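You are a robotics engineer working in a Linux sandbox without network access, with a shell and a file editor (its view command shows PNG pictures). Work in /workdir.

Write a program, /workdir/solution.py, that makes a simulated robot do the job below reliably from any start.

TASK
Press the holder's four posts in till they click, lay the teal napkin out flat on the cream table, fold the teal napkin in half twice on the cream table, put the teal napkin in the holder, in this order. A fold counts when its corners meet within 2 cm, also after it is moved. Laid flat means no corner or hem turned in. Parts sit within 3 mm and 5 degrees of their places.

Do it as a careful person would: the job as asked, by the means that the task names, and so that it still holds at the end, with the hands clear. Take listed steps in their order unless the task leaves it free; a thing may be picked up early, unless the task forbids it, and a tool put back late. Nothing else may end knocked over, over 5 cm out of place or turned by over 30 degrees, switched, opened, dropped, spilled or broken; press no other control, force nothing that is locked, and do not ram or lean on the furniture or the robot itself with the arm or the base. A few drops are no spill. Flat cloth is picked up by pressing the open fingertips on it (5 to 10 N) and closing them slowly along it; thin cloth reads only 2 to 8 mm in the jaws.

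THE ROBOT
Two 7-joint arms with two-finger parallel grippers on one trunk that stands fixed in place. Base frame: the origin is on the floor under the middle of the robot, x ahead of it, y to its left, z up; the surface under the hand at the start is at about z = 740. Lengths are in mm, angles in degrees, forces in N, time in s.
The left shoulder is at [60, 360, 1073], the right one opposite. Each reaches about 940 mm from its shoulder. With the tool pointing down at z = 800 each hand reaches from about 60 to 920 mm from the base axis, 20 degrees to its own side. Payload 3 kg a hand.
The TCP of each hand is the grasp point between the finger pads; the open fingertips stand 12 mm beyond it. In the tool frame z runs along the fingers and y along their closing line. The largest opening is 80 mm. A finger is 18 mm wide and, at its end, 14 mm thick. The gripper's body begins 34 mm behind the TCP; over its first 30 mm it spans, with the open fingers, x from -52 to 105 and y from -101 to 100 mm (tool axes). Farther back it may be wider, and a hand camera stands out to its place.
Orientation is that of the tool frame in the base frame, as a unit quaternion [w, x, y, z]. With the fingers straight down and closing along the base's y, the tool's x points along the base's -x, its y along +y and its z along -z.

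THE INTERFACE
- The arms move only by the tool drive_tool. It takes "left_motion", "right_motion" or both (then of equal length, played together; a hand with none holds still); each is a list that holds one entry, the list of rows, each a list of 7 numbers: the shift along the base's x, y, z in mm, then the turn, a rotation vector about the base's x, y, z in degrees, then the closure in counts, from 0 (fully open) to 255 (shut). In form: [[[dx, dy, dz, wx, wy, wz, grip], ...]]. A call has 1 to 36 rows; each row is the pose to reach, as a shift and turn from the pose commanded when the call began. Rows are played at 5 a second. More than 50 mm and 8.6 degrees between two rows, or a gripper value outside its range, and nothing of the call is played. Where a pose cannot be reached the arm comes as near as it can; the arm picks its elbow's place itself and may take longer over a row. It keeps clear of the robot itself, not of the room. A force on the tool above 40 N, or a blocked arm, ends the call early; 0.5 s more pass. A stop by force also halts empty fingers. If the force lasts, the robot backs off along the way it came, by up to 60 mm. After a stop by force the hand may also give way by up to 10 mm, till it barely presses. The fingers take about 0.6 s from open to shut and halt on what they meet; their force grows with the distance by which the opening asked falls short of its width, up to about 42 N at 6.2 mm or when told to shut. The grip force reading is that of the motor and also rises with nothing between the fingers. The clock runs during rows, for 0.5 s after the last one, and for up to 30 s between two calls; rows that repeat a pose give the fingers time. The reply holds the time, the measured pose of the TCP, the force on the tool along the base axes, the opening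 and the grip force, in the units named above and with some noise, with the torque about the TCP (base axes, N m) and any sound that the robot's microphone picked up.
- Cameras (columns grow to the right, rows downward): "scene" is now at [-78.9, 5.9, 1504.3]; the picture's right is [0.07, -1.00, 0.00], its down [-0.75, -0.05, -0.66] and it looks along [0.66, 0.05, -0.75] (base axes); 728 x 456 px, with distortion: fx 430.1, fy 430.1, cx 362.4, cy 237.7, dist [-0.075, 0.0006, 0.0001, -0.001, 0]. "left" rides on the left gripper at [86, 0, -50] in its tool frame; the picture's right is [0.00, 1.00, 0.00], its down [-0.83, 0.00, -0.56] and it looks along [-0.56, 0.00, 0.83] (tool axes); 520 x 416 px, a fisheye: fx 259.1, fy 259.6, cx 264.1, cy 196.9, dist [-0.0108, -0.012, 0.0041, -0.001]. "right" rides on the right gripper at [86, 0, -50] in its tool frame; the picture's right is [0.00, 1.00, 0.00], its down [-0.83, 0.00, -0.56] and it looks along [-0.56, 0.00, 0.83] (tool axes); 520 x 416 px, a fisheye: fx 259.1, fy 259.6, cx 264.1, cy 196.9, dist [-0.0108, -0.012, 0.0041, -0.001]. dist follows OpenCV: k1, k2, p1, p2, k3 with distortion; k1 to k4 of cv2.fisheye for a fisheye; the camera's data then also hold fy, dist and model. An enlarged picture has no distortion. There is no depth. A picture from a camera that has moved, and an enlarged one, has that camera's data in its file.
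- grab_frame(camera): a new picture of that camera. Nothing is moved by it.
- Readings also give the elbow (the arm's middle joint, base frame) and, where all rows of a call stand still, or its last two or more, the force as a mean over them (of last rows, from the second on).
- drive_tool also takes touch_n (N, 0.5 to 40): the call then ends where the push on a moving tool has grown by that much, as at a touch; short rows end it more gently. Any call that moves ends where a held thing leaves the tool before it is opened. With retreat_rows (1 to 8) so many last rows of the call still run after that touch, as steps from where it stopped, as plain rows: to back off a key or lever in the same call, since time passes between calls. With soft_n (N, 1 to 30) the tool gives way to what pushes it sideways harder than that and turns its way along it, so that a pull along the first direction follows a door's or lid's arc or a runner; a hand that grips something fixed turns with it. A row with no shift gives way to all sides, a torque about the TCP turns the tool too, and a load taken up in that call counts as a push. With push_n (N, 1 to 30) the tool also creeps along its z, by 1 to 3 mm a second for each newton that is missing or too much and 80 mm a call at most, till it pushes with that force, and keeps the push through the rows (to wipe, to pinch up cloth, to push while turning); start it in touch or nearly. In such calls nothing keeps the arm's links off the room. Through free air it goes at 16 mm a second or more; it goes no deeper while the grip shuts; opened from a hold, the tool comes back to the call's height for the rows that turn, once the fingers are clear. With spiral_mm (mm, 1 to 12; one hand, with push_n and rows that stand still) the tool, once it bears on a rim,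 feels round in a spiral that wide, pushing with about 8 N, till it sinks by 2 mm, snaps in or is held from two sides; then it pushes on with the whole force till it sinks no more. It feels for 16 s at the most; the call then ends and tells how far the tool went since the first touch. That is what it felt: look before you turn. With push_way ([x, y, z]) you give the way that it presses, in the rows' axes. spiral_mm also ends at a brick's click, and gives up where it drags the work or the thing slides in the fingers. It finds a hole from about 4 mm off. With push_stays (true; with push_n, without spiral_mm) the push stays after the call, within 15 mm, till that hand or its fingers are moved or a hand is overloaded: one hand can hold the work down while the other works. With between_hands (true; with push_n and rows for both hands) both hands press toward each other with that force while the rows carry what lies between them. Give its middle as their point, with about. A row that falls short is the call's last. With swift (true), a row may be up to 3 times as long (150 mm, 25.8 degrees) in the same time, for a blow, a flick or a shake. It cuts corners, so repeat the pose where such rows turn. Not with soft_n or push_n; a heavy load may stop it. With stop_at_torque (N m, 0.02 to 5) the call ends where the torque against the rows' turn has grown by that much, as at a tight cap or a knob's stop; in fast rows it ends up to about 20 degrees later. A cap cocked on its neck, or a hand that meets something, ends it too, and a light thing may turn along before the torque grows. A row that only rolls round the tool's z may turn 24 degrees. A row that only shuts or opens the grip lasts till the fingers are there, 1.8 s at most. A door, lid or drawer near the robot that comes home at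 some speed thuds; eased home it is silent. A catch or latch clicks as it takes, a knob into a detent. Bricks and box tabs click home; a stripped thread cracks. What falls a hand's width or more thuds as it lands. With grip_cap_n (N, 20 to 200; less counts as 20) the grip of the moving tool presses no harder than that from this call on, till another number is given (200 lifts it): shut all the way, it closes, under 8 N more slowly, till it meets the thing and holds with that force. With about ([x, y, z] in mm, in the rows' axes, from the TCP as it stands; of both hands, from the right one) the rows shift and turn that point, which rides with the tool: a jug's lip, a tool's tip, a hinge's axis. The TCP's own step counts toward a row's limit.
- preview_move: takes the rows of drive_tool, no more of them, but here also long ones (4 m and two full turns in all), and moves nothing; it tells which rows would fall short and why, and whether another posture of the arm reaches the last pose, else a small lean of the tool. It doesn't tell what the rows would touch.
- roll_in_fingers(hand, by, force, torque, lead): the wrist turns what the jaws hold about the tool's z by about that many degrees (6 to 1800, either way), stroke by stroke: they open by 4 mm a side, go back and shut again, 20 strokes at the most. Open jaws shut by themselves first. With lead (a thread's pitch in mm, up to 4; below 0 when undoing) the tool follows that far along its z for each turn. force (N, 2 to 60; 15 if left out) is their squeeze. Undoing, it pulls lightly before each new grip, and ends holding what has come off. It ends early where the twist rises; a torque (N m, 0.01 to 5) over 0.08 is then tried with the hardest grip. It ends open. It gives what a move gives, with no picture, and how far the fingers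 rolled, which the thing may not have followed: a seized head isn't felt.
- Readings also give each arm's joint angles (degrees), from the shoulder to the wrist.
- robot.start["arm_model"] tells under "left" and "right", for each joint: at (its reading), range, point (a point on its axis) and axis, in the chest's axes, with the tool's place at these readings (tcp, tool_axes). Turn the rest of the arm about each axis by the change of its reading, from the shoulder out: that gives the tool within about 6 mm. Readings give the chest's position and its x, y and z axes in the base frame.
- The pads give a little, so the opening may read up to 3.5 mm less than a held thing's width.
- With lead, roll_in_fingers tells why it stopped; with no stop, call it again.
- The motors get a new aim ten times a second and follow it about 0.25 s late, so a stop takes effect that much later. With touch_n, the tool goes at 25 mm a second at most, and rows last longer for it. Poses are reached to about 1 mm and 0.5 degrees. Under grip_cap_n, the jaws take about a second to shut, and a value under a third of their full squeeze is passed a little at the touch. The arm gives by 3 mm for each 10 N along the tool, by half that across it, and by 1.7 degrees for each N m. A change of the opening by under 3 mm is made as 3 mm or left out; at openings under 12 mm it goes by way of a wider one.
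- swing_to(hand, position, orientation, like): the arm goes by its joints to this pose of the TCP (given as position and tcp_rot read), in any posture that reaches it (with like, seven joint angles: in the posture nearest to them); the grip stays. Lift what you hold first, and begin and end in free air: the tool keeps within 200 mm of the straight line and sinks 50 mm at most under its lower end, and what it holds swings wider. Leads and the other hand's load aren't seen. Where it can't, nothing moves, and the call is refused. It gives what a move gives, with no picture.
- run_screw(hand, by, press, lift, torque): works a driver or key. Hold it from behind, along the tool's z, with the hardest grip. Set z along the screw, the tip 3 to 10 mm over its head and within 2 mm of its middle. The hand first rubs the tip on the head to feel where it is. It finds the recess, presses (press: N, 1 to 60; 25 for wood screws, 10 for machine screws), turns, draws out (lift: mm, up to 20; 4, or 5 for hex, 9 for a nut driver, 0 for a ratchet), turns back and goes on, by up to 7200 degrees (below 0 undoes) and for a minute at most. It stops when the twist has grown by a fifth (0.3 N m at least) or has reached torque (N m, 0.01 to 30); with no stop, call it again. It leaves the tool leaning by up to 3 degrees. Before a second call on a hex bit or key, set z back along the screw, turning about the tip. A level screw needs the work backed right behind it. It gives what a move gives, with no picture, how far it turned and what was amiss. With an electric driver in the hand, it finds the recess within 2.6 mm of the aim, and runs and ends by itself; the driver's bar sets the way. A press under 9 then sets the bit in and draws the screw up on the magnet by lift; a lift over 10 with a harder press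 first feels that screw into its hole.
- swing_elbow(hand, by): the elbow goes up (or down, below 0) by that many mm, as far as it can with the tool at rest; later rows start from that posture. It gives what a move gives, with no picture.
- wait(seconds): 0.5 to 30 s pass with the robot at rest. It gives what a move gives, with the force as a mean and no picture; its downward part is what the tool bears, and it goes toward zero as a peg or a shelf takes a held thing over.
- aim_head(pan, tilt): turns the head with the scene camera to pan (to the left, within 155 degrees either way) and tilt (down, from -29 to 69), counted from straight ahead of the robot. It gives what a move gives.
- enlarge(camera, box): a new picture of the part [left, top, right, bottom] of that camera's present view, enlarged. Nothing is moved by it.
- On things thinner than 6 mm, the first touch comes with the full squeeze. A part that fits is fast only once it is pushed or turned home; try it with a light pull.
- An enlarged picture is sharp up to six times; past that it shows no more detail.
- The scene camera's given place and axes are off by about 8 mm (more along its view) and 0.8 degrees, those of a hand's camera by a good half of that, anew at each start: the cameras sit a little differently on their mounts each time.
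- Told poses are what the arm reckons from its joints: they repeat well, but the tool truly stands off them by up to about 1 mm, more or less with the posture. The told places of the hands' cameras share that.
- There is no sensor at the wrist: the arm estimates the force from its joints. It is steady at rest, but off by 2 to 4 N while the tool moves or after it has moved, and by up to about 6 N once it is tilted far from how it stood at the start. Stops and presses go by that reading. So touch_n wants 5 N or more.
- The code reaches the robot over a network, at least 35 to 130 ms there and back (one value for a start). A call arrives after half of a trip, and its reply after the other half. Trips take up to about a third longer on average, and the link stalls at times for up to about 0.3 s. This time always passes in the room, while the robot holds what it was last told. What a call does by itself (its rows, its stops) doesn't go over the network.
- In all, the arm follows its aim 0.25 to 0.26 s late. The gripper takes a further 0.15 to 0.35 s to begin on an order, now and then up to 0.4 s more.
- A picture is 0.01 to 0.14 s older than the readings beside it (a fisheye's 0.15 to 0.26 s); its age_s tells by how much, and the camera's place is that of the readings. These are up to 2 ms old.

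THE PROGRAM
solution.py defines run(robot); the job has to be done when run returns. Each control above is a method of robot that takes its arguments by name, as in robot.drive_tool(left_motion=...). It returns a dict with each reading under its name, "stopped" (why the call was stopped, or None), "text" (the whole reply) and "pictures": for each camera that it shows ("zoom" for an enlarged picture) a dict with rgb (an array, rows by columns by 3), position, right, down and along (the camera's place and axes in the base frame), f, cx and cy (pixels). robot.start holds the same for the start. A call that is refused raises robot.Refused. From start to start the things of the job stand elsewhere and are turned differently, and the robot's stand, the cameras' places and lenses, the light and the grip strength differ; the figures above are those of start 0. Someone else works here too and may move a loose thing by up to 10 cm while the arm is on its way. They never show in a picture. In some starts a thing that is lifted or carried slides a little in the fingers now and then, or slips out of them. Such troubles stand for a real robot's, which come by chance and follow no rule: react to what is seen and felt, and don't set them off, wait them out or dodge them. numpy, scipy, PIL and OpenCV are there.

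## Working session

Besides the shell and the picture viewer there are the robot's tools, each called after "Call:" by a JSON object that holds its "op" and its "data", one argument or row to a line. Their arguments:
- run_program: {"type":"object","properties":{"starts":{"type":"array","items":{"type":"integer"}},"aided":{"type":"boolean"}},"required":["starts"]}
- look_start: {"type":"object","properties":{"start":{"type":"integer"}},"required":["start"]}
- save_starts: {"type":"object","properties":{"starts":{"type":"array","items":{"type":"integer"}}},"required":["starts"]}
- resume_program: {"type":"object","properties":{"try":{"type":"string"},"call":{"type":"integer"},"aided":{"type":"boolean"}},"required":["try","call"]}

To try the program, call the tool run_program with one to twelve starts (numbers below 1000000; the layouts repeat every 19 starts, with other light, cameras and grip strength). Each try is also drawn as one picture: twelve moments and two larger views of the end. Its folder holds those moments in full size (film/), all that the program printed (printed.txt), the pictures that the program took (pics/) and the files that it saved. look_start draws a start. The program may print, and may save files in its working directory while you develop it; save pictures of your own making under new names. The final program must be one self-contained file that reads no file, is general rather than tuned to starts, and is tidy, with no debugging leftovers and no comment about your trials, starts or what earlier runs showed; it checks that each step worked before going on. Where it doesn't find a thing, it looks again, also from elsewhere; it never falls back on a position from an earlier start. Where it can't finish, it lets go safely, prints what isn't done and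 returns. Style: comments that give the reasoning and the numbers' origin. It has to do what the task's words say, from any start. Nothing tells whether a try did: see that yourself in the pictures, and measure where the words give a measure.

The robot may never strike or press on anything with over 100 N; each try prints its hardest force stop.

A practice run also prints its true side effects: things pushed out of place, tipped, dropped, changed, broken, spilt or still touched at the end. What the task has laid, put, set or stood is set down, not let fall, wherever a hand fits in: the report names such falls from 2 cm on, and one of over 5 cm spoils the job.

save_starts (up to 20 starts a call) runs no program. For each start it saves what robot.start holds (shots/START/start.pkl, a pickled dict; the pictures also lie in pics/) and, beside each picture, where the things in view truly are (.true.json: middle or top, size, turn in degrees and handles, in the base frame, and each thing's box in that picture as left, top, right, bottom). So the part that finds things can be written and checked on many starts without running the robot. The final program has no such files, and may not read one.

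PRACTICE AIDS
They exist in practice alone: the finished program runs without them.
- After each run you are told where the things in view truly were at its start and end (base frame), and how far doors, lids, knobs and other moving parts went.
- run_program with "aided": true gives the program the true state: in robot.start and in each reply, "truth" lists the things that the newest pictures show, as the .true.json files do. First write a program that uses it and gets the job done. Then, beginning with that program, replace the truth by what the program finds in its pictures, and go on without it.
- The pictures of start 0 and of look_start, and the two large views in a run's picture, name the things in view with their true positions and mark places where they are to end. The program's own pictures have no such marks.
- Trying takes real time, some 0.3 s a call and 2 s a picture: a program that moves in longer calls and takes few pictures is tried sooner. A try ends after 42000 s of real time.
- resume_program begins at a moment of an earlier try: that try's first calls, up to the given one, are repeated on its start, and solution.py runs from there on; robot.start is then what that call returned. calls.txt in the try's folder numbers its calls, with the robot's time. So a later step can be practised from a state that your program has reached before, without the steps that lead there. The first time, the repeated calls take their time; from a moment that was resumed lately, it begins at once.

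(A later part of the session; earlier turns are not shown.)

```bash
cd /workdir; python - <<'E'
import sys; sys.path.insert(0,'/tmp')
from ed import *
sub(F,"places = [pose.p[:2] for pose in poses.values()]","places = [poses[hand].p[:2] for hand in HANDS if hand in poses]")
t=open('src/z26.py').read()
t=t[:t.index('def run')]+'''def run(robot):
    room=Room(robot); restore(room); n=Napkin(room); rig=room.rig
    fold2(n,np.array([590.,165.]))
'''
open('src/z27.py','w').write(t)
E
python /tmp/t10.py; python src/build.py z27.py state=055_start11
```

```text
True
-92.43369291382261 {'right': np.float64(14.999267316426504), 'left': np.float64(-14.999267316426504)} {'right': 89.43369291382261, 'left': -90.56630708617739}
{'right': <[497. 109. 952.] yaw -3 lean [15.  -0.6]>, 'left': <[661.7 102.  952. ] yaw -183 lean [-15.    0.6]>} [np.True_, np.True_] [-218, 270]
{'right': <[446.6  91.3 953.2] yaw 20 lean [14.   5.3]>, 'left': <[600.9 149.5 953.2] yaw -160 lean [-14.   -5.3]>} [np.True_, np.True_] [-247, 304]
{'right': <[408.7  78.2 954.5] yaw 43 lean [10.8 10.4]>, 'left': <[527.7 192.3 954.5] yaw -137 lean [-10.8 -10.4]>} [np.True_, np.True_] [-268, 333]
{'right': <[380.2  74.3 955.8] yaw 66 lean [ 5.9 13.8]>, 'left': <[444.9 225.9 955.8] yaw -114 lean [ -5.9 -13.8]>} [np.True_, np.True_] [-281, 357]
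{'right': <[357.   82.6 957. ] yaw 89 lean [-8. 15.]>, 'left': <[357.  247.4 957. ] yaw -91 lean [ -8. -15.]>} [np.True_, np.True_] [-278, 375]
{'right': <[357.   82.6 927. ] yaw 89 lean [-8. 15.]>, 'left': <[357.  247.4 927. ] yaw -91 lean [ -8. -15.]>} [np.True_, np.True_] [-263, 370]
{'right': <[507.   82.6 872. ] yaw 89 lean [ 0. 15.]>, 'left': <[507.  247.4 872. ] yaw -91 lean [  0. -15.]>} [np.True_, np.True_] [-217, 342]
{'right': <[608.   82.6 784. ] yaw 89 lean [ 0. 15.]>, 'left': <[608.  247.4 784. ] yaw -91 lean [  0. -15.]>} [np.True_, np.True_] [-190, 330]
{'right': <[641.   82.6 761. ] yaw 89 lean [ 0. 15.]>, 'left': <[641.  247.4 761. ] yaw -91 lean [  0. -15.]>} [np.True_, np.True_] [-187, 329]
{'right': <[663.   82.6 760. ] yaw 89 lean [ 0. 15.]>, 'left': <[663.  247.4 760. ] yaw -91 lean [  0. -15.]>} [np.True_, np.True_] [-188, 329]
2362 lines
```

Call:
{"op": "resume_program", "data": {
  "try": "060_start11",
  "call": 247,
  "aided": true
}}

```text
start 11: the program ran to its end; ended at 397 s after 4 calls; force stops 0; side effects: none; picture: runs/061_start11/film.png
truly, at the start (base frame, mm): napkin holder middle [669.0, -214.0, 749.0], turned -94.0 degrees; beech post middle [608.0, 372.0, 778.0], turned -101.0 degrees; beech post middle [657.0, 362.0, 778.0], turned -101.0 degrees; beech post middle [706.0, 352.0, 778.0], turned -101.0 degrees; beech post middle [755.0, 342.0, 778.0], turned -101.0 degrees; teal napkin middle [649.0, 181.0, 763.0], its own corners [[565.0, 176.0, 741.0], [666.0, 65.0, 741.0], [644.0, 150.0, 794.0], [603.0, 307.0, 741.0]], 20% lying open; cream table top [770.0, 20.0, 740.0], turned -90.0 degrees; holder top [669.0, -214.0, 758.0], turned -94.0 degrees; drilled block middle [682.0, 357.0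, 749.0], turned -101.0 degrees
truly, at the end (base frame, mm): napkin holder middle [658.0, -333.0, 749.0], turned -92.0 degrees; beech post middle [608.0, 373.0, 778.0], turned -101.0 degrees; beech post middle [657.0, 363.0, 778.0], turned -101.0 degrees; beech post middle [706.0, 354.0, 778.0], turned -99.0 degrees; beech post middle [661.0, -211.0, 779.0], turned -120.0 degrees; teal napkin middle [574.0, 107.0, 743.0], its own corners [[496.0, 298.0, 741.0], [503.0, 295.0, 752.0], [486.0, -77.0, 744.0], [480.0, -78.0, 741.0]], 50% lying open; cream table top [770.0, 20.0, 740.0], turned -90.0 degrees; holder top [658.0, -333.0, 758.0], turned -92.0 degrees
```

```bash
cd /workdir; cut -c1-300 runs/061_start11/log.txt; python /tmp/seq.py 061_start11 fhover,arc,over,down,after,held,hang,fold 4 0.8
```

```text
SEE s1 [584. 100.  87.] 367 181 fill 0.938 cell 0.0 area 62 C 2 | open 0.5 top 760 hems 13 372 7 376 diag 375 374 z [741 752 744 741] t 396
      preview left hand would fall short: row 2, 3, 4, 5 (row 2: the arm would meet the other arm; short by 72.0 mm and 79.0 degrees; another posture of the arm reaches the last pose) | right hand would fall short:
FOLD2 64.0 9.0 9 W 187.80796005752816 t 396.2
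no plan None [661.6 102. ] [497.  109.2] {'right': [(19.956563686607137, <[497.  109.2 753.9] yaw -3 lean [15.  -0.7]>), (28.043436313392867, <[497.  109.2 753.9] yaw 177 lean [-15.    0.7]>)], 'left': [(17.0686784643038, <[661.6 102.  753.9] yaw -3 lean [15.  -0.7]>), (30.931321535696206, <[661.6 1Traceback (most recent call last):
  File "/tmp/seq.py", line 15, in <module>
    cv2.imwrite('/workdir/v/a.png',np.vstack([np.hstack(out[k:k+cols]) for k in range(0,len(out),cols)]))
                                   ~~~~~~~~~^^^^^^^^^^^^^^^^^^^^^^^^^^^^^^^^^^^^^^^^^^^^^^^^^^^^^^^^^^^^
    return _nx.concatenate(arrs, 0, dtype=dtype, casting=casting)
           ~~~~~~~~~~~~~~~^^^^^^^^^^^^^^^^^^^^^^^^^^^^^^^^^^^^^^^
ValueError: need at least one array to concatenate
```

View /workdir/v/a.png

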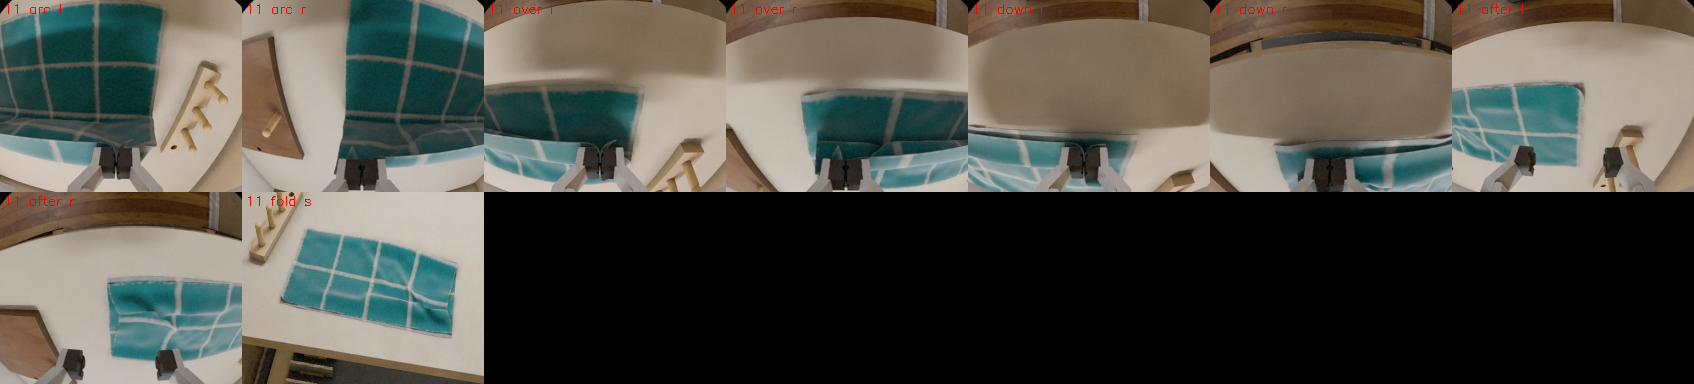

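```bash
cd /workdir; cat > src/z28.py <<'E'
import re
def run(robot):
    room=Room(robot); restore(room); rig=room.rig
    for mid in ((580,105),(640,60),(540,140),(600,-20)):
      for gap in (165,):
        for sl,sr in ((0,0),(8,8),(15,15),(20,20),(0,18),(18,0)):
            out=[]
            for sign in (1,-1):
                way=[]
                for a in range(0,91,10):
                    a*=sign; l=heading(a+90)
                    way.append({'left':tilted(at(mid+gap/2*l,754),a-90,sl),'right':tilted(at(mid-gap/2*l,754),a+90,sr)})
                way=[{h:rig.pose(h).blend(p.at_height(900),t) for h,p in way[0].items()} for t in (.5,1)]+way
                motions={h+'_motion':[[rig.row(rig.pose(h).p,rig.rot(h),p[h].p,p[h].rot,0) for p in way]] for h in HANDS}
                text=robot.preview_move(**motions)['text']
                f=re.findall(r'(left|right) hand would fall short: row (\d+)[^(]*\(row \d+: ([^;]*)',text)
                out.append([(h[0],sign*(int(r)-3)*10,w[-14:]) for h,r,w in f])
            log(mid,gap,sl,sr,out)
E
python src/build.py z28.py state=055_start11
```

```text
2315 lines
```

Call:
{"op": "resume_program", "data": {
  "try": "060_start11",
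  "call": 247,
  "aided": true
}}

```text
start 11: the program ran to its end; ended at 399 s after 48 calls; force stops 0; side effects: none; picture: runs/062_start11/film.png
truly, at the start (base frame, mm): napkin holder middle [669.0, -214.0, 749.0], turned -94.0 degrees; beech post middle [608.0, 372.0, 778.0], turned -101.0 degrees; beech post middle [657.0, 362.0, 778.0], turned -101.0 degrees; beech post middle [706.0, 352.0, 778.0], turned -101.0 degrees; beech post middle [755.0, 342.0, 778.0], turned -101.0 degrees; teal napkin middle [649.0, 181.0, 763.0], its own corners [[565.0, 176.0, 741.0], [666.0, 65.0, 741.0], [644.0, 150.0, 794.0], [603.0, 307.0, 741.0]], 20% lying open; cream table top [770.0, 20.0, 740.0], turned -90.0 degrees; holder top [669.0, -214.0, 758.0], turned -94.0 degrees; drilled block middle [682.0, 357.0, 749.0], turned -101.0 degrees
truly, at the end (base frame, mm): napkin holder middle [658.0, -333.0, 749.0], turned -92.0 degrees; beech post middle [608.0, 373.0, 778.0], turned -101.0 degrees; beech post middle [657.0, 363.0, 778.0], turned -101.0 degrees; beech post middle [706.0, 354.0, 778.0], turned -99.0 degrees; beech post middle [661.0, -211.0, 779.0], turned -120.0 degrees; teal napkin middle [574.0, 107.0, 743.0], its own corners [[496.0, 298.0, 741.0], [503.0, 295.0, 752.0], [486.0, -77.0, 744.0], [480.0, -78.0, 741.0]], 50% lying open; cream table top [770.0, 20.0, 740.0], turned -90.0 degrees; holder top [658.0, -333.0, 758.0], turned -92.0 degrees
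```

```bash
cd /workdir; cut -c1-200 runs/062_start11/log.txt | sed "s/'//g"
```

```text
(580, 105) 165 0 0 [[(l, 80,  the other arm), (r, 80,  the other arm)], [(l, -80,  the other arm), (r, -80,  the other arm)]]
(580, 105) 165 8 8 [[], []]
(580, 105) 165 15 15 [[(r, 90, m is stretched)], []]
(580, 105) 165 20 20 [[(r, 80, m is stretched)], []]
(580, 105) 165 0 18 [[(l, 90,  the other arm), (r, 90, m is stretched)], []]
(580, 105) 165 18 0 [[], []]
(640, 60) 165 0 0 [[(l, 60,  the other arm)], [(l, -70,  the other arm), (r, -70,  the other arm)]]
(640, 60) 165 8 8 [[(l, 80,  the other arm), (r, 90,  the other arm)], []]
(640, 60) 165 15 15 [[(r, 80, m is stretched)], []]
(640, 60) 165 20 20 [[(r, 70, m is stretched)], []]
(640, 60) 165 0 18 [[(l, 90,  the other arm), (r, 70, m is stretched)], []]
(640, 60) 165 18 0 [[], []]
(540, 140) 165 0 0 [[(l, 80,  the other arm), (r, 80,  the other arm)], [(l, -80,  the other arm), (r, -80,  the other arm)]]
(540, 140) 165 8 8 [[], []]
(540, 140) 165 15 15 [[], []]
(540, 140) 165 20 20 [[(r, 90, m is stretched)], []]
(540, 140) 165 0 18 [[(r, 90, m is stretched)], []]
(540, 140) 165 18 0 [[], []]
(600, -20) 165 0 0 [[(l, 80,  the other arm), (r, 80,  the other arm)], [(l, -80,  the other arm), (r, -80,  the other arm)]]
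(600, -20) 165 8 8 [[(l, 90,  the other arm)], []]
(600, -20) 165 15 15 [[], []]
(600, -20) 165 20 20 [[], []]
(600, -20) 165 0 18 [[(l, 90,  the other arm)], []]
(600, -20) 165 18 0 [[], []]
```

```bash
cd /workdir; python - <<'E'
import sys; sys.path.insert(0,'/tmp')
from ed import *
sub(F,'''                above = [{hand: self.rig.pose(hand).blend(pose.at_height(TRAVEL_Z + 30), t) for hand, pose in poses.items()}
                         for t in (0.5, 1)]
                if self.rig.can_follow(above + [poses] + way):''','''                if self.rig.can_follow(self.approach(poses) + [poses] + way):''')
sub(F,'''    def plan(self, pinches, route):''','''    def approach(self, poses):
        """The way to over those poses; the wrists do their turning while the hands are still far apart."""
        def between(hand, along, turned):
            start, end = self.rig.pose(hand), poses[hand].at_height(TRAVEL_Z + 30)
            turn = start.blend(end, turned)
            return Pose(start.blend(end, along).p, turn.yaw, turn.lean)

        return [{hand: between(hand, *shares) for hand in poses} for shares in ((0.3, 0.5), (0.6, 1), (1, 1))]

    def plan(self, pinches, route):''')
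sub(F,'''        self.rig.follow({h: [pose.at_height(TRAVEL_Z + 30), pose.at_height(TRAVEL_Z)] for h, pose in poses.items()},
                        speed=225''','''        way = self.approach(poses)
        self.rig.follow({h: [stop[h] for stop in way] + [pose.at_height(TRAVEL_Z)] for h, pose in poses.items()},
                        speed=225''')
E
python src/build.py z27.py state=055_start11
```

```text
2370 lines
```

Call:
{"op": "resume_program", "data": {
  "try": "060_start11",
  "call": 247,
  "aided": true
}}

```text
start 11: the program ran to its end; ended at 397 s after 4 calls; force stops 0; side effects: none; picture: runs/063_start11/film.png
truly, at the start (base frame, mm): napkin holder middle [669.0, -214.0, 749.0], turned -94.0 degrees; beech post middle [608.0, 372.0, 778.0], turned -101.0 degrees; beech post middle [657.0, 362.0, 778.0], turned -101.0 degrees; beech post middle [706.0, 352.0, 778.0], turned -101.0 degrees; beech post middle [755.0, 342.0, 778.0], turned -101.0 degrees; teal napkin middle [649.0, 181.0, 763.0], its own corners [[565.0, 176.0, 741.0], [666.0, 65.0, 741.0], [644.0, 150.0, 794.0], [603.0, 307.0, 741.0]], 20% lying open; cream table top [770.0, 20.0, 740.0], turned -90.0 degrees; holder top [669.0, -214.0, 758.0], turned -94.0 degrees; drilled block middle [682.0, 357.0, 749.0], turned -101.0 degrees
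truly, at the end (base frame, mm): napkin holder middle [658.0, -333.0, 749.0], turned -92.0 degrees; beech post middle [608.0, 373.0, 778.0], turned -101.0 degrees; beech post middle [657.0, 363.0, 778.0], turned -101.0 degrees; beech post middle [706.0, 354.0, 778.0], turned -99.0 degrees; beech post middle [661.0, -211.0, 779.0], turned -120.0 degrees; teal napkin middle [574.0, 107.0, 743.0], its own corners [[496.0, 298.0, 741.0], [503.0, 295.0, 752.0], [486.0, -77.0, 744.0], [480.0, -78.0, 741.0]], 50% lying open; cream table top [770.0, 20.0, 740.0], turned -90.0 degrees; holder top [658.0, -333.0, 758.0], turned -92.0 degrees
```

```bash
cd /workdir; cut -c1-300 runs/063_start11/log.txt; python /tmp/seq.py 063_start11 fhover,arc,over,down,after,held,hang,fold 4 0.8
```

```text
SEE s1 [584. 100.  87.] 367 181 fill 0.938 cell 0.0 area 62 C 2 | open 0.5 top 760 hems 13 372 7 376 diag 375 374 z [741 752 744 741] t 396
      preview left hand would fall short: row 2, 3, 4, 5, 6 (row 2: the arm would meet the other arm; short by 17.0 mm and 30.0 degrees; another posture of the arm reaches the last pose) | right hand would fall sho
FOLD2 64.0 9.0 9 W 187.79635663737082 t 396.2
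no plan None [661.6 102. ] [497.  109.2] {'right': [(19.956563686607137, <[497.  109.2 753.9] yaw -3 lean [15.  -0.7]>), (28.043436313392867, <[497.  109.2 753.9] yaw 177 lean [-15.    0.7]>)], 'left': [(17.068714341791654, <[661.6 102.  753.9] yaw -3 lean [15.  -0.7]>), (30.93128565820835, <[661.6 Traceback (most recent call last):
  File "/tmp/seq.py", line 15, in <module>
    cv2.imwrite('/workdir/v/a.png',np.vstack([np.hstack(out[k:k+cols]) for k in range(0,len(out),cols)]))
                                   ~~~~~~~~~^^^^^^^^^^^^^^^^^^^^^^^^^^^^^^^^^^^^^^^^^^^^^^^^^^^^^^^^^^^^
    return _nx.concatenate(arrs, 0, dtype=dtype, casting=casting)
           ~~~~~~~~~~~~~~~^^^^^^^^^^^^^^^^^^^^^^^^^^^^^^^^^^^^^^^
ValueError: need at least one array to concatenate
```

View /workdir/v/a.png

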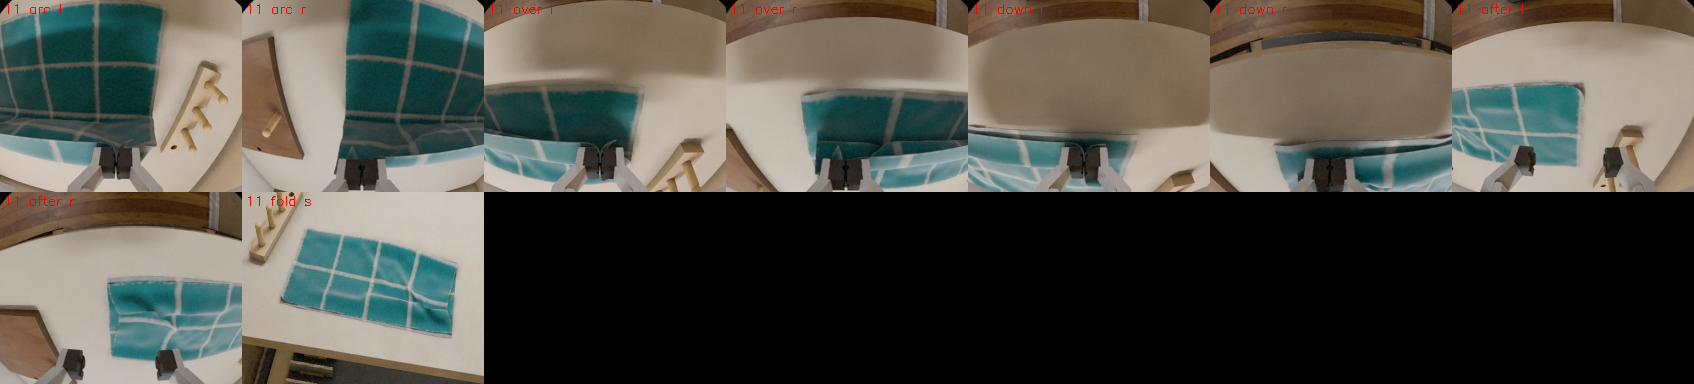

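```bash
cd /workdir; python - <<'E'
import sys; sys.path.insert(0,'/tmp')
from ed import *
between(A,"    @staticmethod\n    def row(","        try:\n            text",'''    @staticmethod
    def rows(start, steps):
        """The rows for [(pose, opening), ...] from a start (place, rotation); their turns run on past half a turn."""
        rows, last = [], np.zeros(3)
        for pose, opening in steps:
            turn = Rotation.from_matrix(pose.rot @ start[1].T).as_rotvec(degrees=True)
            last = min(turn, turn - 360 * unit(turn), key=lambda option: dist(option, last))
            rows.append([*map(float, pose.p - start[0]), *map(float, last),
                         int(np.clip(round(255 * (1 - opening / FULL_OPEN)), 0, 255))])
        return rows

    def can_follow(self, way):
        """Whether the robot's own preview finds a list of {hand: pose} within reach and clear of itself."""
        motions = {hand + "_motion": [self.rows((self.pose(hand).p, self.rot(hand)), [(poses[hand], 0) for poses in way])]
                   for hand in way[0]}
''')
between(A,"    def play(self","            reply = self.note(self.robot.drive_tool",'''    def play(self, steps, **options):
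        """Plays {hand: [(pose, opening), ...]}; a stop ends it."""
        starts = {hand: self.pose(hand) for hand in steps}
        for first in range(0, len(next(iter(steps.values()))), MAX_ROWS):
            motions = {}
            for hand in steps:
                part = steps[hand][first:first + MAX_ROWS]
                motions[hand + "_motion"] = [self.rows(starts[hand], part)]
                starts[hand], self.opening[hand] = part[-1]
''')
sub(A,'{h: self.pose(h) for h in rows})  # DEV','{h: self.pose(h) for h in steps})  # DEV')
sub(A,"self.rows((self.pose(hand).p, self.rot(hand)), ","self.rows(self.pose(hand), ")
sub(A,"from a start (place, rotation);","from a start;")
sub(A,"start[1].T","start.rot.T"); sub(A,"pose.p - start[0]","pose.p - start.p")
sub(A,'''        return self.play({h: [(None, w) for w in np.linspace(self.opening[h], opening, rows + 1)[1:]]
                          + [(None, opening)] * rest for h in hands}, **options)''','''        return self.play({h: [(self.pose(h), w) for w in [*np.linspace(self.opening[h], opening, rows + 1)[1:]] + [opening] * rest]
                          for h in hands}, **options)''')
sub(F,"[(None, self.rig.opening[h])]","[(self.rig.pose(h), self.rig.opening[h])]")
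E
grep -n "(None,\|\.row(\|\.rot(" src/[a-y]_*.py; python src/build.py z27.py state=055_start11
```

```text
src/a_core.py:269:        rot, p = self.rot(hand), self.now[hand + "_position"]
src/c_room.py:222:            move = next(filter(None, (self.holder_move(hand, self.holder + part * (goal - self.holder))
src/f_cloth.py:173:        way = list(filter(None, way))
2371 lines
```

Call:
{"op": "resume_program", "data": {
  "try": "060_start11",
  "call": 247,
  "aided": true
}}

```text
start 11: the program ran to its end; ended at 440 s after 29 calls; force stops 0; side effects: none; picture: runs/064_start11/film.png
truly, at the start (base frame, mm): napkin holder middle [669.0, -214.0, 749.0], turned -94.0 degrees; beech post middle [608.0, 372.0, 778.0], turned -101.0 degrees; beech post middle [657.0, 362.0, 778.0], turned -101.0 degrees; beech post middle [706.0, 352.0, 778.0], turned -101.0 degrees; beech post middle [755.0, 342.0, 778.0], turned -101.0 degrees; teal napkin middle [649.0, 181.0, 763.0], its own corners [[565.0, 176.0, 741.0], [666.0, 65.0, 741.0], [644.0, 150.0, 794.0], [603.0, 307.0, 741.0]], 20% lying open; cream table top [770.0, 20.0, 740.0], turned -90.0 degrees; holder top [669.0, -214.0, 758.0], turned -94.0 degrees; drilled block middle [682.0, 357.0, 749.0], turned -101.0 degrees
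truly, at the end (base frame, mm): napkin holder middle [658.0, -333.0, 749.0], turned -92.0 degrees; beech post middle [659.0, 373.0, 778.0], turned -105.0 degrees; beech post middle [708.0, 362.0, 778.0], turned -106.0 degrees; beech post middle [757.0, 352.0, 778.0], turned -100.0 degrees; beech post middle [661.0, -211.0, 779.0], turned -120.0 degrees; teal napkin middle [595.0, 165.0, 743.0], its own corners [[492.0, 95.0, 741.0], [505.0, 90.0, 754.0], [524.0, 55.0, 741.0], [495.0, 83.0, 741.0]], 28% lying open; cream table top [770.0, 20.0, 740.0], turned -90.0 degrees; holder top [658.0, -333.0, 758.0], turned -92.0 degrees
```

```bash
cd /workdir; cut -c1-300 runs/064_start11/log.txt; python /tmp/seq.py 064_start11 fhover,arc,over,down,after,held,hang,fold 4 0.8
```

```text
SEE s1 [584. 100.  87.] 367 181 fill 0.938 cell 0.0 area 62 C 2 | open 0.5 top 760 hems 13 372 7 376 diag 375 374 z [741 752 744 741] t 396
FOLD2 64.0 9.0 9 W 187.79635663737082 t 396.2
 before [[-187, 173, -148], [-186, 167, -145], [185, 167, -137], [188, 174, -148]]
  pinch <[497.  109.2 753.9] yaw -3 lean [15.  -0.7]> <[661.6 102.  753.9] yaw -183 lean [-15.    0.7]> off [0.7 1.  2.2] [ 0.4 -0.6  1.1] F [10.4  9.4] w [8.8, 2.5] t 417.4
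 held [[-164, 180, -24], [-155, 186, -23], [161, 159, -13], [167, 164, -24]]
 hang [2.5, 3.0] [[4, -166, -188], [-4, -188, -167], [-19, -159, -174], [0, -153, -190]]
 down [[-169, -165, -21], [-140, -193, -21], [-159, -158, -8], [-172, -153, -21]]
ERR after [[-10, -7, -13], [19, -35, -13], [-13, 5, -13]] max 51
SEE fold [604. 158.  87.] 212 199 fill 0.862 cell 0.0 area 36 C 2 | open 0.28 top 759 hems 19 42 40 12 diag 51 18 z [741 754 741 741] t 440
```

View /workdir/v/a.png

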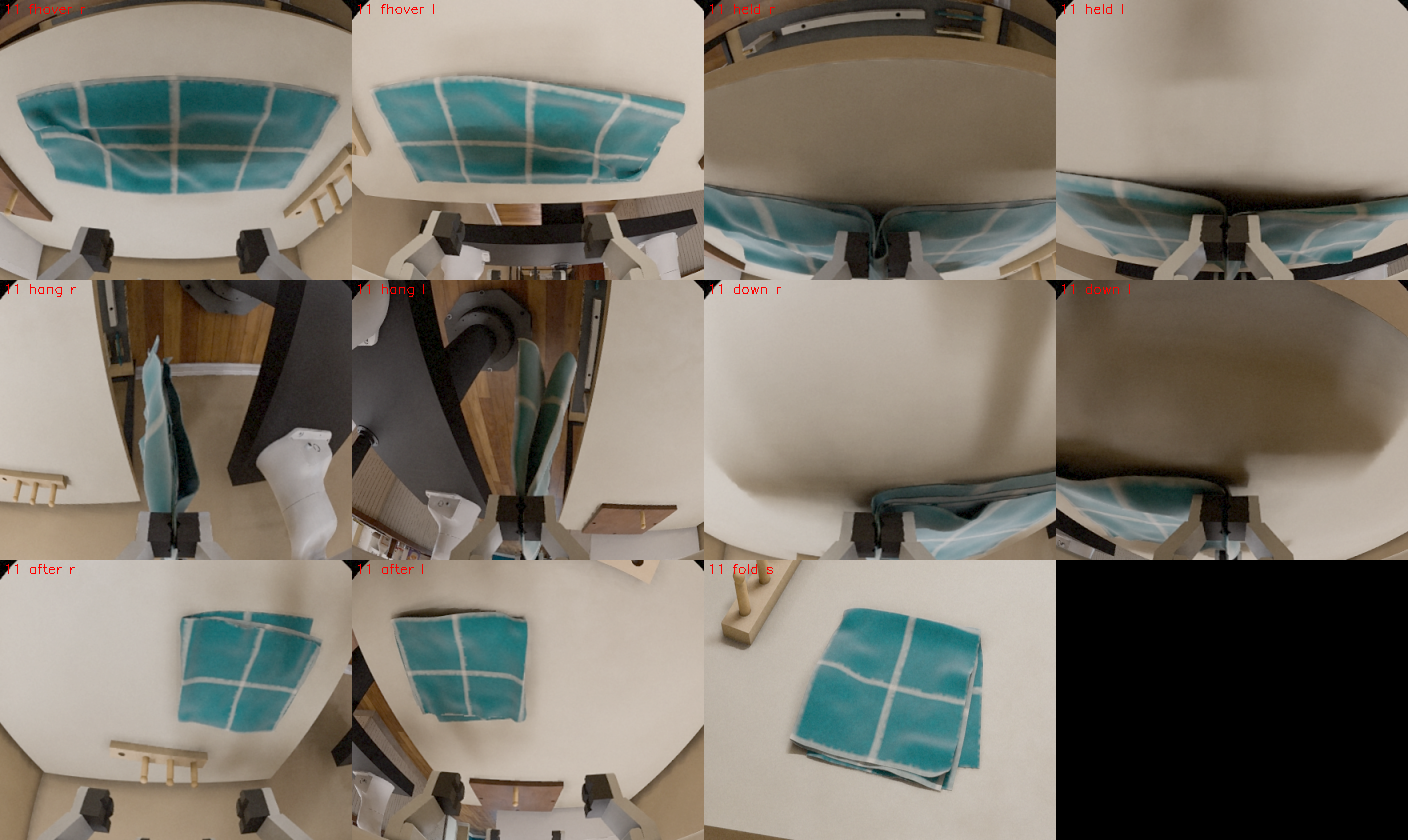

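```bash
cd /workdir; python /tmp/crop.py 4 1.3 130,80,430,380 060_start11:fhover,arc,down,after:r:0 060_start11:fhover,arc,down,after:l:0
```

```text
(no output)
```

View /workdir/v/a.png

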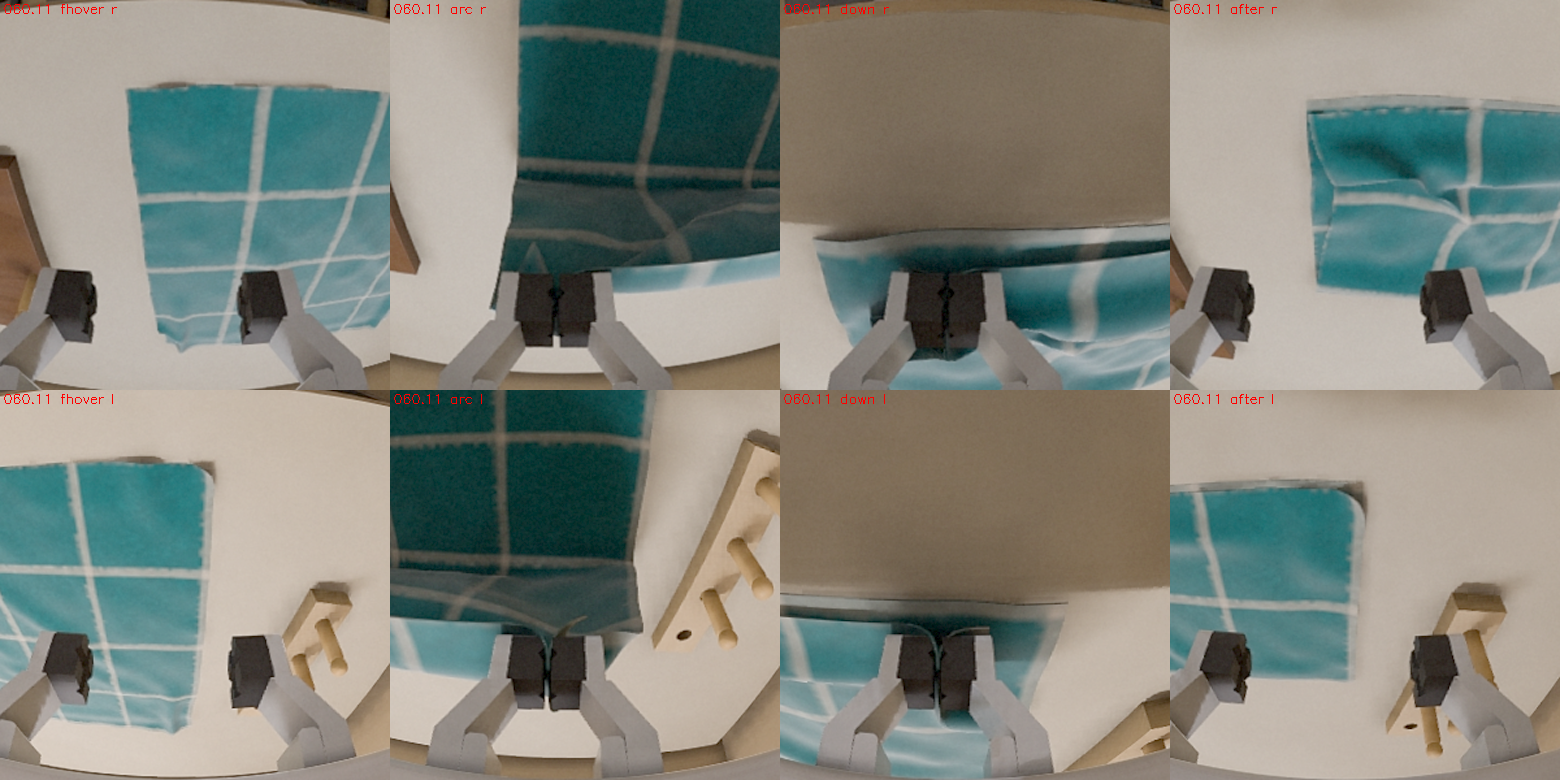

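```bash
cd /workdir; python - <<'E'
t=open('src/z26.py').read()
t=t[:t.index('def fold1')]+'''def rel(n,C,angle,hand='right'):
    F=np.array([at(heading(angle),0),at(heading(angle+90),0),UP]); return [(F@(c-n.rig.pose(hand).p)).round().astype(int).tolist() for c in C]
def sfold(n,ends,u,hem,lower,pairs,jaws,foot,tilts,push=7,iron=4,over=8.,rim=0.,side=0.,angle=0.,L0=374.):
    """ends: {hand: place on the edge}; lower(C,hold) -> (hem middle, angle)"""
    H,rig=n.hands,n.rig; bite=jaws+foot; L=L0-bite; held=[p[0] for p in pairs]
    P={h:Pinch(ends[h]+(foot+jaws/2)*u,angle_of(u)+90,jaws,jaws/2*u,push=push,tilts=tilts) for h in HANDS}
    route=lambda hold:s_way(hold,hem,angle,L,bite+rim,n.near)
    poses=H.plan(P,route); log('SFOLD',jaws,foot,push,iron,'t',rig.now['time_s'])
    if poses is None or not H.hover(P,poses): log('no plan',poses,P['left'].place,P['right'].place,{h:H.stances(h,p) for h,p in P.items()}); return False
    kp(n,'fhover'); ok=H.pinch(poses); log(' held',rel(n,kp(n,'held')[held],angle_of(u)))
    if not ok: H.let_go(); return False
    way=route(Hold(H.poses())); H.carry(way[:5],180); log(' hang',[rig.width(h) for h in HANDS],rel(n,kp(n,'hang'),angle))
    H.carry(way[5:-3],140); hold=Hold(H.poses())
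    for tag,degs in (('arc',[140,152]),('over',None)):
        C=kp(n,tag); new,angle=lower(C,hold); new=new+side*heading(angle+90)
        log(' ',tag,'corr',(new-hem).round(),round(angle,1),rel(n,C,angle)); hem=new
        if degs: H.carry(arc(hold,hem,angle,L,bite+rim,degs),120)
    ah=heading(angle); mid=hem+(bite+rim)*ah
    H.carry([hold.poses(mid+4*ah,TOUCH_Z+32,angle),hold.poses(mid,TOUCH_Z+11,angle)],50)
    errs('down',kp(n,'down'),pairs,angle); j=min(80.,jaws+over)
    H.press(iron,HANDS); H.work_jaws(j,dict.fromkeys(HANDS,-ah*j/2),10,push_n=iron,push_way=STRAIGHT_DOWN); errs('ironed',kp(n,'ironed'),pairs,angle)
    H.shift(40*UP,speed=60); H.shift(60*UP); errs('after',kp(n,'after'),pairs,angle)
    return n.see('fold')
def first(n,**k):
    C=tc(n,'scene')[:,:2]; s=np.argsort(C[:,0]); N=sorted(s[:2],key=lambda k:-C[k,1]); Fa=sorted(s[2:],key=lambda k:-C[k,1])
    a=unit(C[N[0]]-C[N[1]]); ends={h:C[i]-SIDE[h]*14*a for h,i in zip(HANDS,N)}
    lower=lambda C,hold:(C[Fa][:,:2].mean(0),angle_of((C[Fa[0]]-C[Fa[1]])[:2])-90)
    return sfold(n,ends,-left_of(a),np.array([500.,n.room.lane-25]),lower,list(zip(N,Fa)),tilts=(0,-15),**k)
def second(n,o,inset=14.,**k):
    C=tc(n,'scene')[:,:2]; s=np.argsort(C[:,1]); held,free=list(s[:2]),list(s[2:])
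    u=unit(C[free].mean(0)-C[held].mean(0)); a=left_of(u); A=min(C[held]@u)*u+min(C[held]@a)*a; W=np.max((A-o.points)@a)
    ends={'right':A-inset*a,'left':A-(W-12)*a}
    def lower(C,hold):
        ah=heading(hold.angle); a=left_of(ah); F=C[free][:,:2]
        return (F@ah).mean()*ah+((F@a).max()+inset+hold.gap/2)*a,hold.angle
    return sfold(n,ends,u,np.array([500.,130.]),lower,[(held[0],free[0]),(held[1],free[0]),(free[1],free[0])],tilts=(8,15),**k)
def run(robot):
    room=Room(robot); restore(room); room.in_block=[0,1,2,3]; n=Napkin(room); rig=room.rig
    o=first(n,jaws=46.,foot=8.,side=7.)
'''
open('src/z29.py','w').write(t)
E
python src/build.py z29.py state=055_start11
```

```text
2365 lines
```

Call:
{"op": "resume_program", "data": {
  "try": "055_start11",
  "call": 211,
  "aided": true
}}

```text
start 11: the program ran to its end; ended at 395 s after 39 calls; force stops 0; side effects: none; picture: runs/065_start11/film.png
truly, at the start (base frame, mm): napkin holder middle [669.0, -214.0, 749.0], turned -94.0 degrees; beech post middle [608.0, 372.0, 778.0], turned -101.0 degrees; beech post middle [657.0, 362.0, 778.0], turned -101.0 degrees; beech post middle [706.0, 352.0, 778.0], turned -101.0 degrees; beech post middle [755.0, 342.0, 778.0], turned -101.0 degrees; teal napkin middle [649.0, 181.0, 763.0], its own corners [[565.0, 176.0, 741.0], [666.0, 65.0, 741.0], [644.0, 150.0, 794.0], [603.0, 307.0, 741.0]], 20% lying open; cream table top [770.0, 20.0, 740.0], turned -90.0 degrees; holder top [669.0, -214.0, 758.0], turned -94.0 degrees; drilled block middle [682.0, 357.0, 749.0], turned -101.0 degrees
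truly, at the end (base frame, mm): napkin holder middle [658.0, -333.0, 749.0], turned -92.0 degrees; beech post middle [608.0, 373.0, 778.0], turned -101.0 degrees; beech post middle [657.0, 363.0, 778.0], turned -101.0 degrees; beech post middle [706.0, 354.0, 778.0], turned -99.0 degrees; beech post middle [661.0, -211.0, 779.0], turned -120.0 degrees; teal napkin middle [495.0, 67.0, 743.0], its own corners [[410.0, 252.0, 740.0], [436.0, 263.0, 749.0], [428.0, -110.0, 743.0], [405.0, -111.0, 714.0]], 49% lying open; cream table top [770.0, 20.0, 740.0], turned -90.0 degrees; holder top [658.0, -333.0, 758.0], turned -92.0 degrees
```

```bash
cd /workdir; cut -c1-300 runs/065_start11/log.txt; python /tmp/seq.py 065_start11 arc,over,down,ironed,after,held,hang,fold 5 0.75
```

```text
SFOLD 46.0 8.0 7 4 t 349.5
  pinch <[506.  249.1 752. ] yaw -90 lean [ 0. -0.]> <[507.  -92.9 752. ] yaw 90 lean [-0.  0.]> off [ 0.4 -0.3  1.5] [0.1 0.  2. ] F [17.9  7.8] w [2.0, 2.0] t 365.4
 held [[-14, 359, -20], [-10, -14, -25]]
 hang [2.0, 2.0] [[15, 362, -340], [-21, 359, -10], [-19, -14, -20], [12, -2, -335]]
  arc corr [-60.  13.] 0.8 [[-193, 365, -107], [-8, 359, -22], [-7, -13, -28], [-193, -6, -107]]
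  over corr [0. 0.] 0.8 [[-79, 350, -72], [-12, 359, -19], [-7, -13, -27], [-79, -21, -72]]
ERR down [[42, 11, 5], [41, 7, 2]] max 383
ERR ironed [[25, 13, 0], [25, 2, 27]] max 379
ERR after [[26, 11, 9], [23, 1, 29]] max 377
SEE fold [505.  63.  84.] 374 183 fill 0.861 cell 0.0 area 59 C 2 | open 0.49 top 767 hems 30 373 37 364 diag 362 377 z [740 749 743 714] t 395
```

View /workdir/v/a.png

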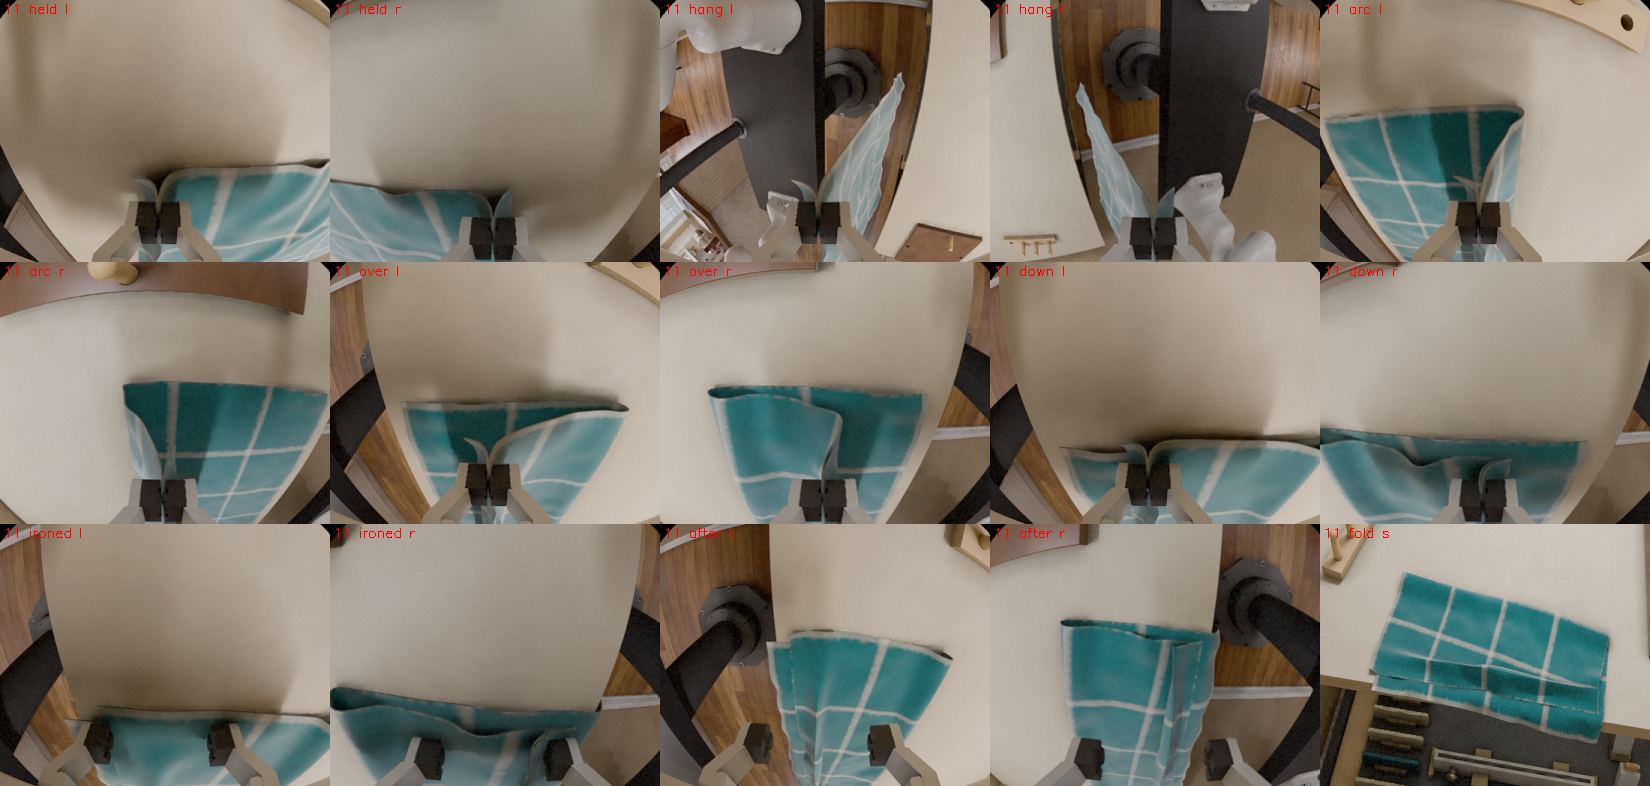

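```bash
cd /workdir; sed -i 's/o=first(n,jaws=46.,foot=8.,side=7.)/o=first(n,jaws=46.,foot=24.,side=-7.,over=2.)/; s/np.array(\[500.,n.room.lane-25\])/np.array([555.,n.room.lane-15])/' src/z29.py; python src/build.py z29.py state=055_start11
```

```text
2365 lines
```

Call:
{"op": "resume_program", "data": {
  "try": "055_start11",
  "call": 211,
  "aided": true
}}

```text
start 11: the program ran to its end; ended at 350 s after 1 calls; force stops 0; side effects: none; picture: runs/066_start11/film.png
truly, at the start (base frame, mm): napkin holder middle [669.0, -214.0, 749.0], turned -94.0 degrees; beech post middle [608.0, 372.0, 778.0], turned -101.0 degrees; beech post middle [657.0, 362.0, 778.0], turned -101.0 degrees; beech post middle [706.0, 352.0, 778.0], turned -101.0 degrees; beech post middle [755.0, 342.0, 778.0], turned -101.0 degrees; teal napkin middle [649.0, 181.0, 763.0], its own corners [[565.0, 176.0, 741.0], [666.0, 65.0, 741.0], [644.0, 150.0, 794.0], [603.0, 307.0, 741.0]], 20% lying open; cream table top [770.0, 20.0, 740.0], turned -90.0 degrees; holder top [669.0, -214.0, 758.0], turned -94.0 degrees; drilled block middle [682.0, 357.0, 749.0], turned -101.0 degrees
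truly, at the end (base frame, mm): napkin holder middle [658.0, -333.0, 749.0], turned -92.0 degrees; beech post middle [608.0, 373.0, 778.0], turned -101.0 degrees; beech post middle [657.0, 363.0, 778.0], turned -101.0 degrees; beech post middle [706.0, 354.0, 778.0], turned -99.0 degrees; beech post middle [661.0, -211.0, 779.0], turned -120.0 degrees; teal napkin middle [659.0, 84.0, 741.0], its own corners [[844.0, 267.0, 742.0], [475.0, 263.0, 752.0], [476.0, -107.0, 741.0], [839.0, -85.0, 741.0]], 97% lying open; cream table top [770.0, 20.0, 740.0], turned -90.0 degrees; holder top [658.0, -333.0, 758.0], turned -92.0 degrees
```

```bash
cd /workdir; cut -c1-300 runs/066_start11/log.txt; python /tmp/seq.py 066_start11 down,ironed,after,held,fold 5 0.75
```

```text
SFOLD 46.0 24.0 7 4 t 349.5
no plan None [522.  249.1] [523.  -92.9] {'left': [(7.635130348292269, <[522.  249.1 752. ] yaw -90 lean [ 0. -0.]>), (10.364869651707732, <[522.  249.1 752. ] yaw 90 lean [-0.  0.]>)], 'right': [(6.017010141970513, <[523.  -92.9 752. ] yaw 90 lean [-0.  0.]>)]}Traceback (most recent call last):
  File "/tmp/seq.py", line 5, in <module>
    D=[d for d in pickle.load(open(f'/workdir/runs/{r}/seen.pkl','rb')) if d['tag'] in tags]
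                              ~~~~^^^^^^^^^^^^^^^^^^^^^^^^^^^^^^^^^^^^
FileNotFoundError: [Errno 2] No such file or directory: '/workdir/runs/066_start11/seen.pkl'
```

View /workdir/v/a.png

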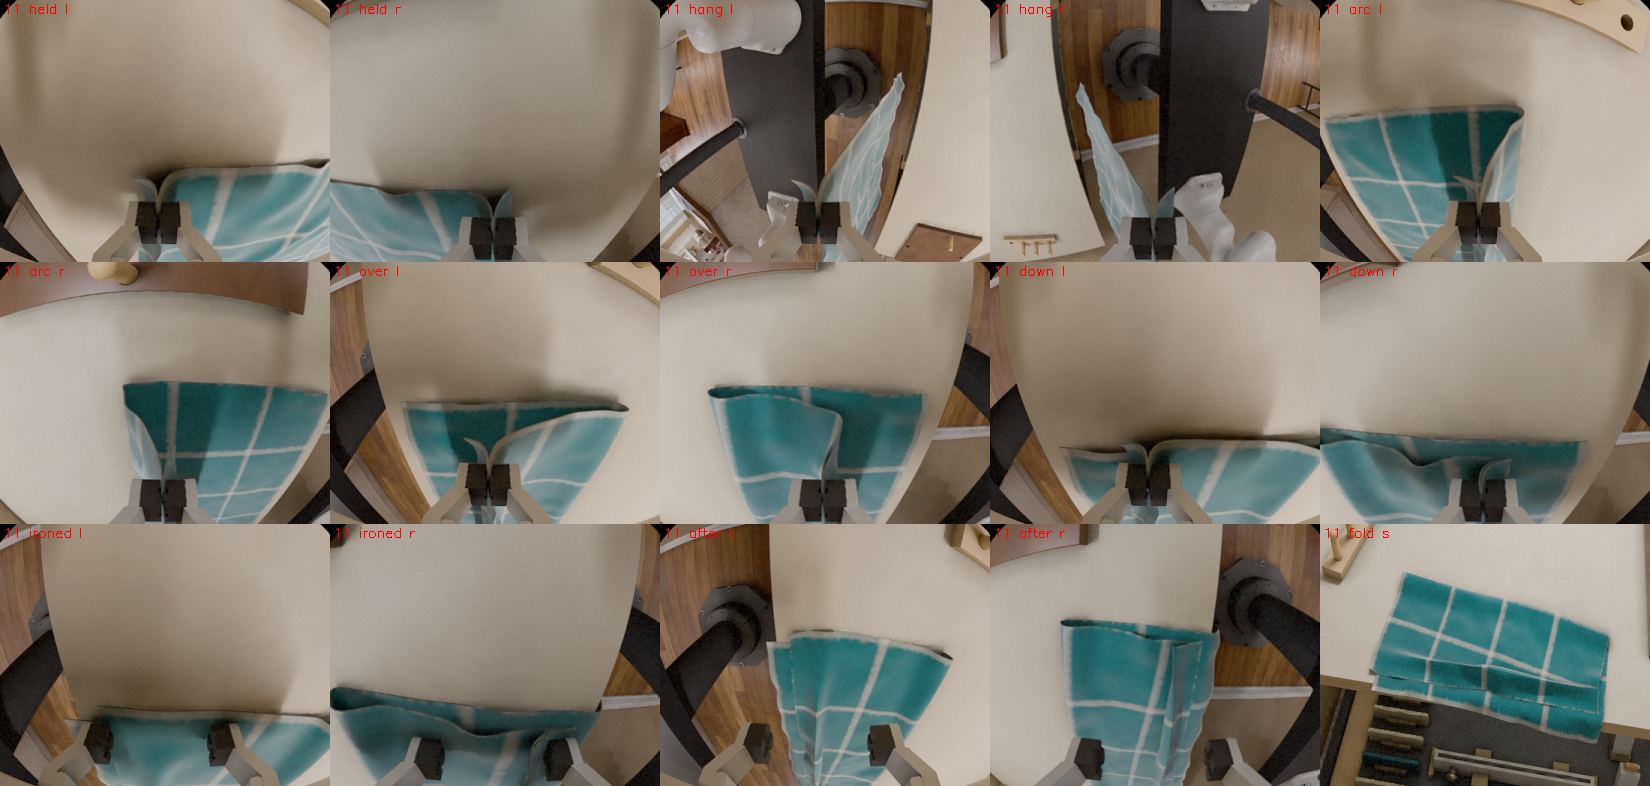

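```bash
cd /workdir; sed -i 's/np.array(\[555.,n.room.lane-15\])/np.array([555.,n.room.lane-45])/' src/z29.py; python src/build.py z29.py state=055_start11
```

```text
2365 lines
```

Call:
{"op": "resume_program", "data": {
  "try": "055_start11",
  "call": 211,
  "aided": true
}}

```text
start 11: the program ran to its end; ended at 350 s after 1 calls; force stops 0; side effects: none; picture: runs/067_start11/film.png
truly, at the start (base frame, mm): napkin holder middle [669.0, -214.0, 749.0], turned -94.0 degrees; beech post middle [608.0, 372.0, 778.0], turned -101.0 degrees; beech post middle [657.0, 362.0, 778.0], turned -101.0 degrees; beech post middle [706.0, 352.0, 778.0], turned -101.0 degrees; beech post middle [755.0, 342.0, 778.0], turned -101.0 degrees; teal napkin middle [649.0, 181.0, 763.0], its own corners [[565.0, 176.0, 741.0], [666.0, 65.0, 741.0], [644.0, 150.0, 794.0], [603.0, 307.0, 741.0]], 20% lying open; cream table top [770.0, 20.0, 740.0], turned -90.0 degrees; holder top [669.0, -214.0, 758.0], turned -94.0 degrees; drilled block middle [682.0, 357.0, 749.0], turned -101.0 degrees
truly, at the end (base frame, mm): napkin holder middle [658.0, -333.0, 749.0], turned -92.0 degrees; beech post middle [608.0, 373.0, 778.0], turned -101.0 degrees; beech post middle [657.0, 363.0, 778.0], turned -101.0 degrees; beech post middle [706.0, 354.0, 778.0], turned -99.0 degrees; beech post middle [661.0, -211.0, 779.0], turned -120.0 degrees; teal napkin middle [659.0, 84.0, 741.0], its own corners [[844.0, 267.0, 742.0], [475.0, 263.0, 752.0], [476.0, -107.0, 741.0], [839.0, -85.0, 741.0]], 97% lying open; cream table top [770.0, 20.0, 740.0], turned -90.0 degrees; holder top [658.0, -333.0, 758.0], turned -92.0 degrees
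```

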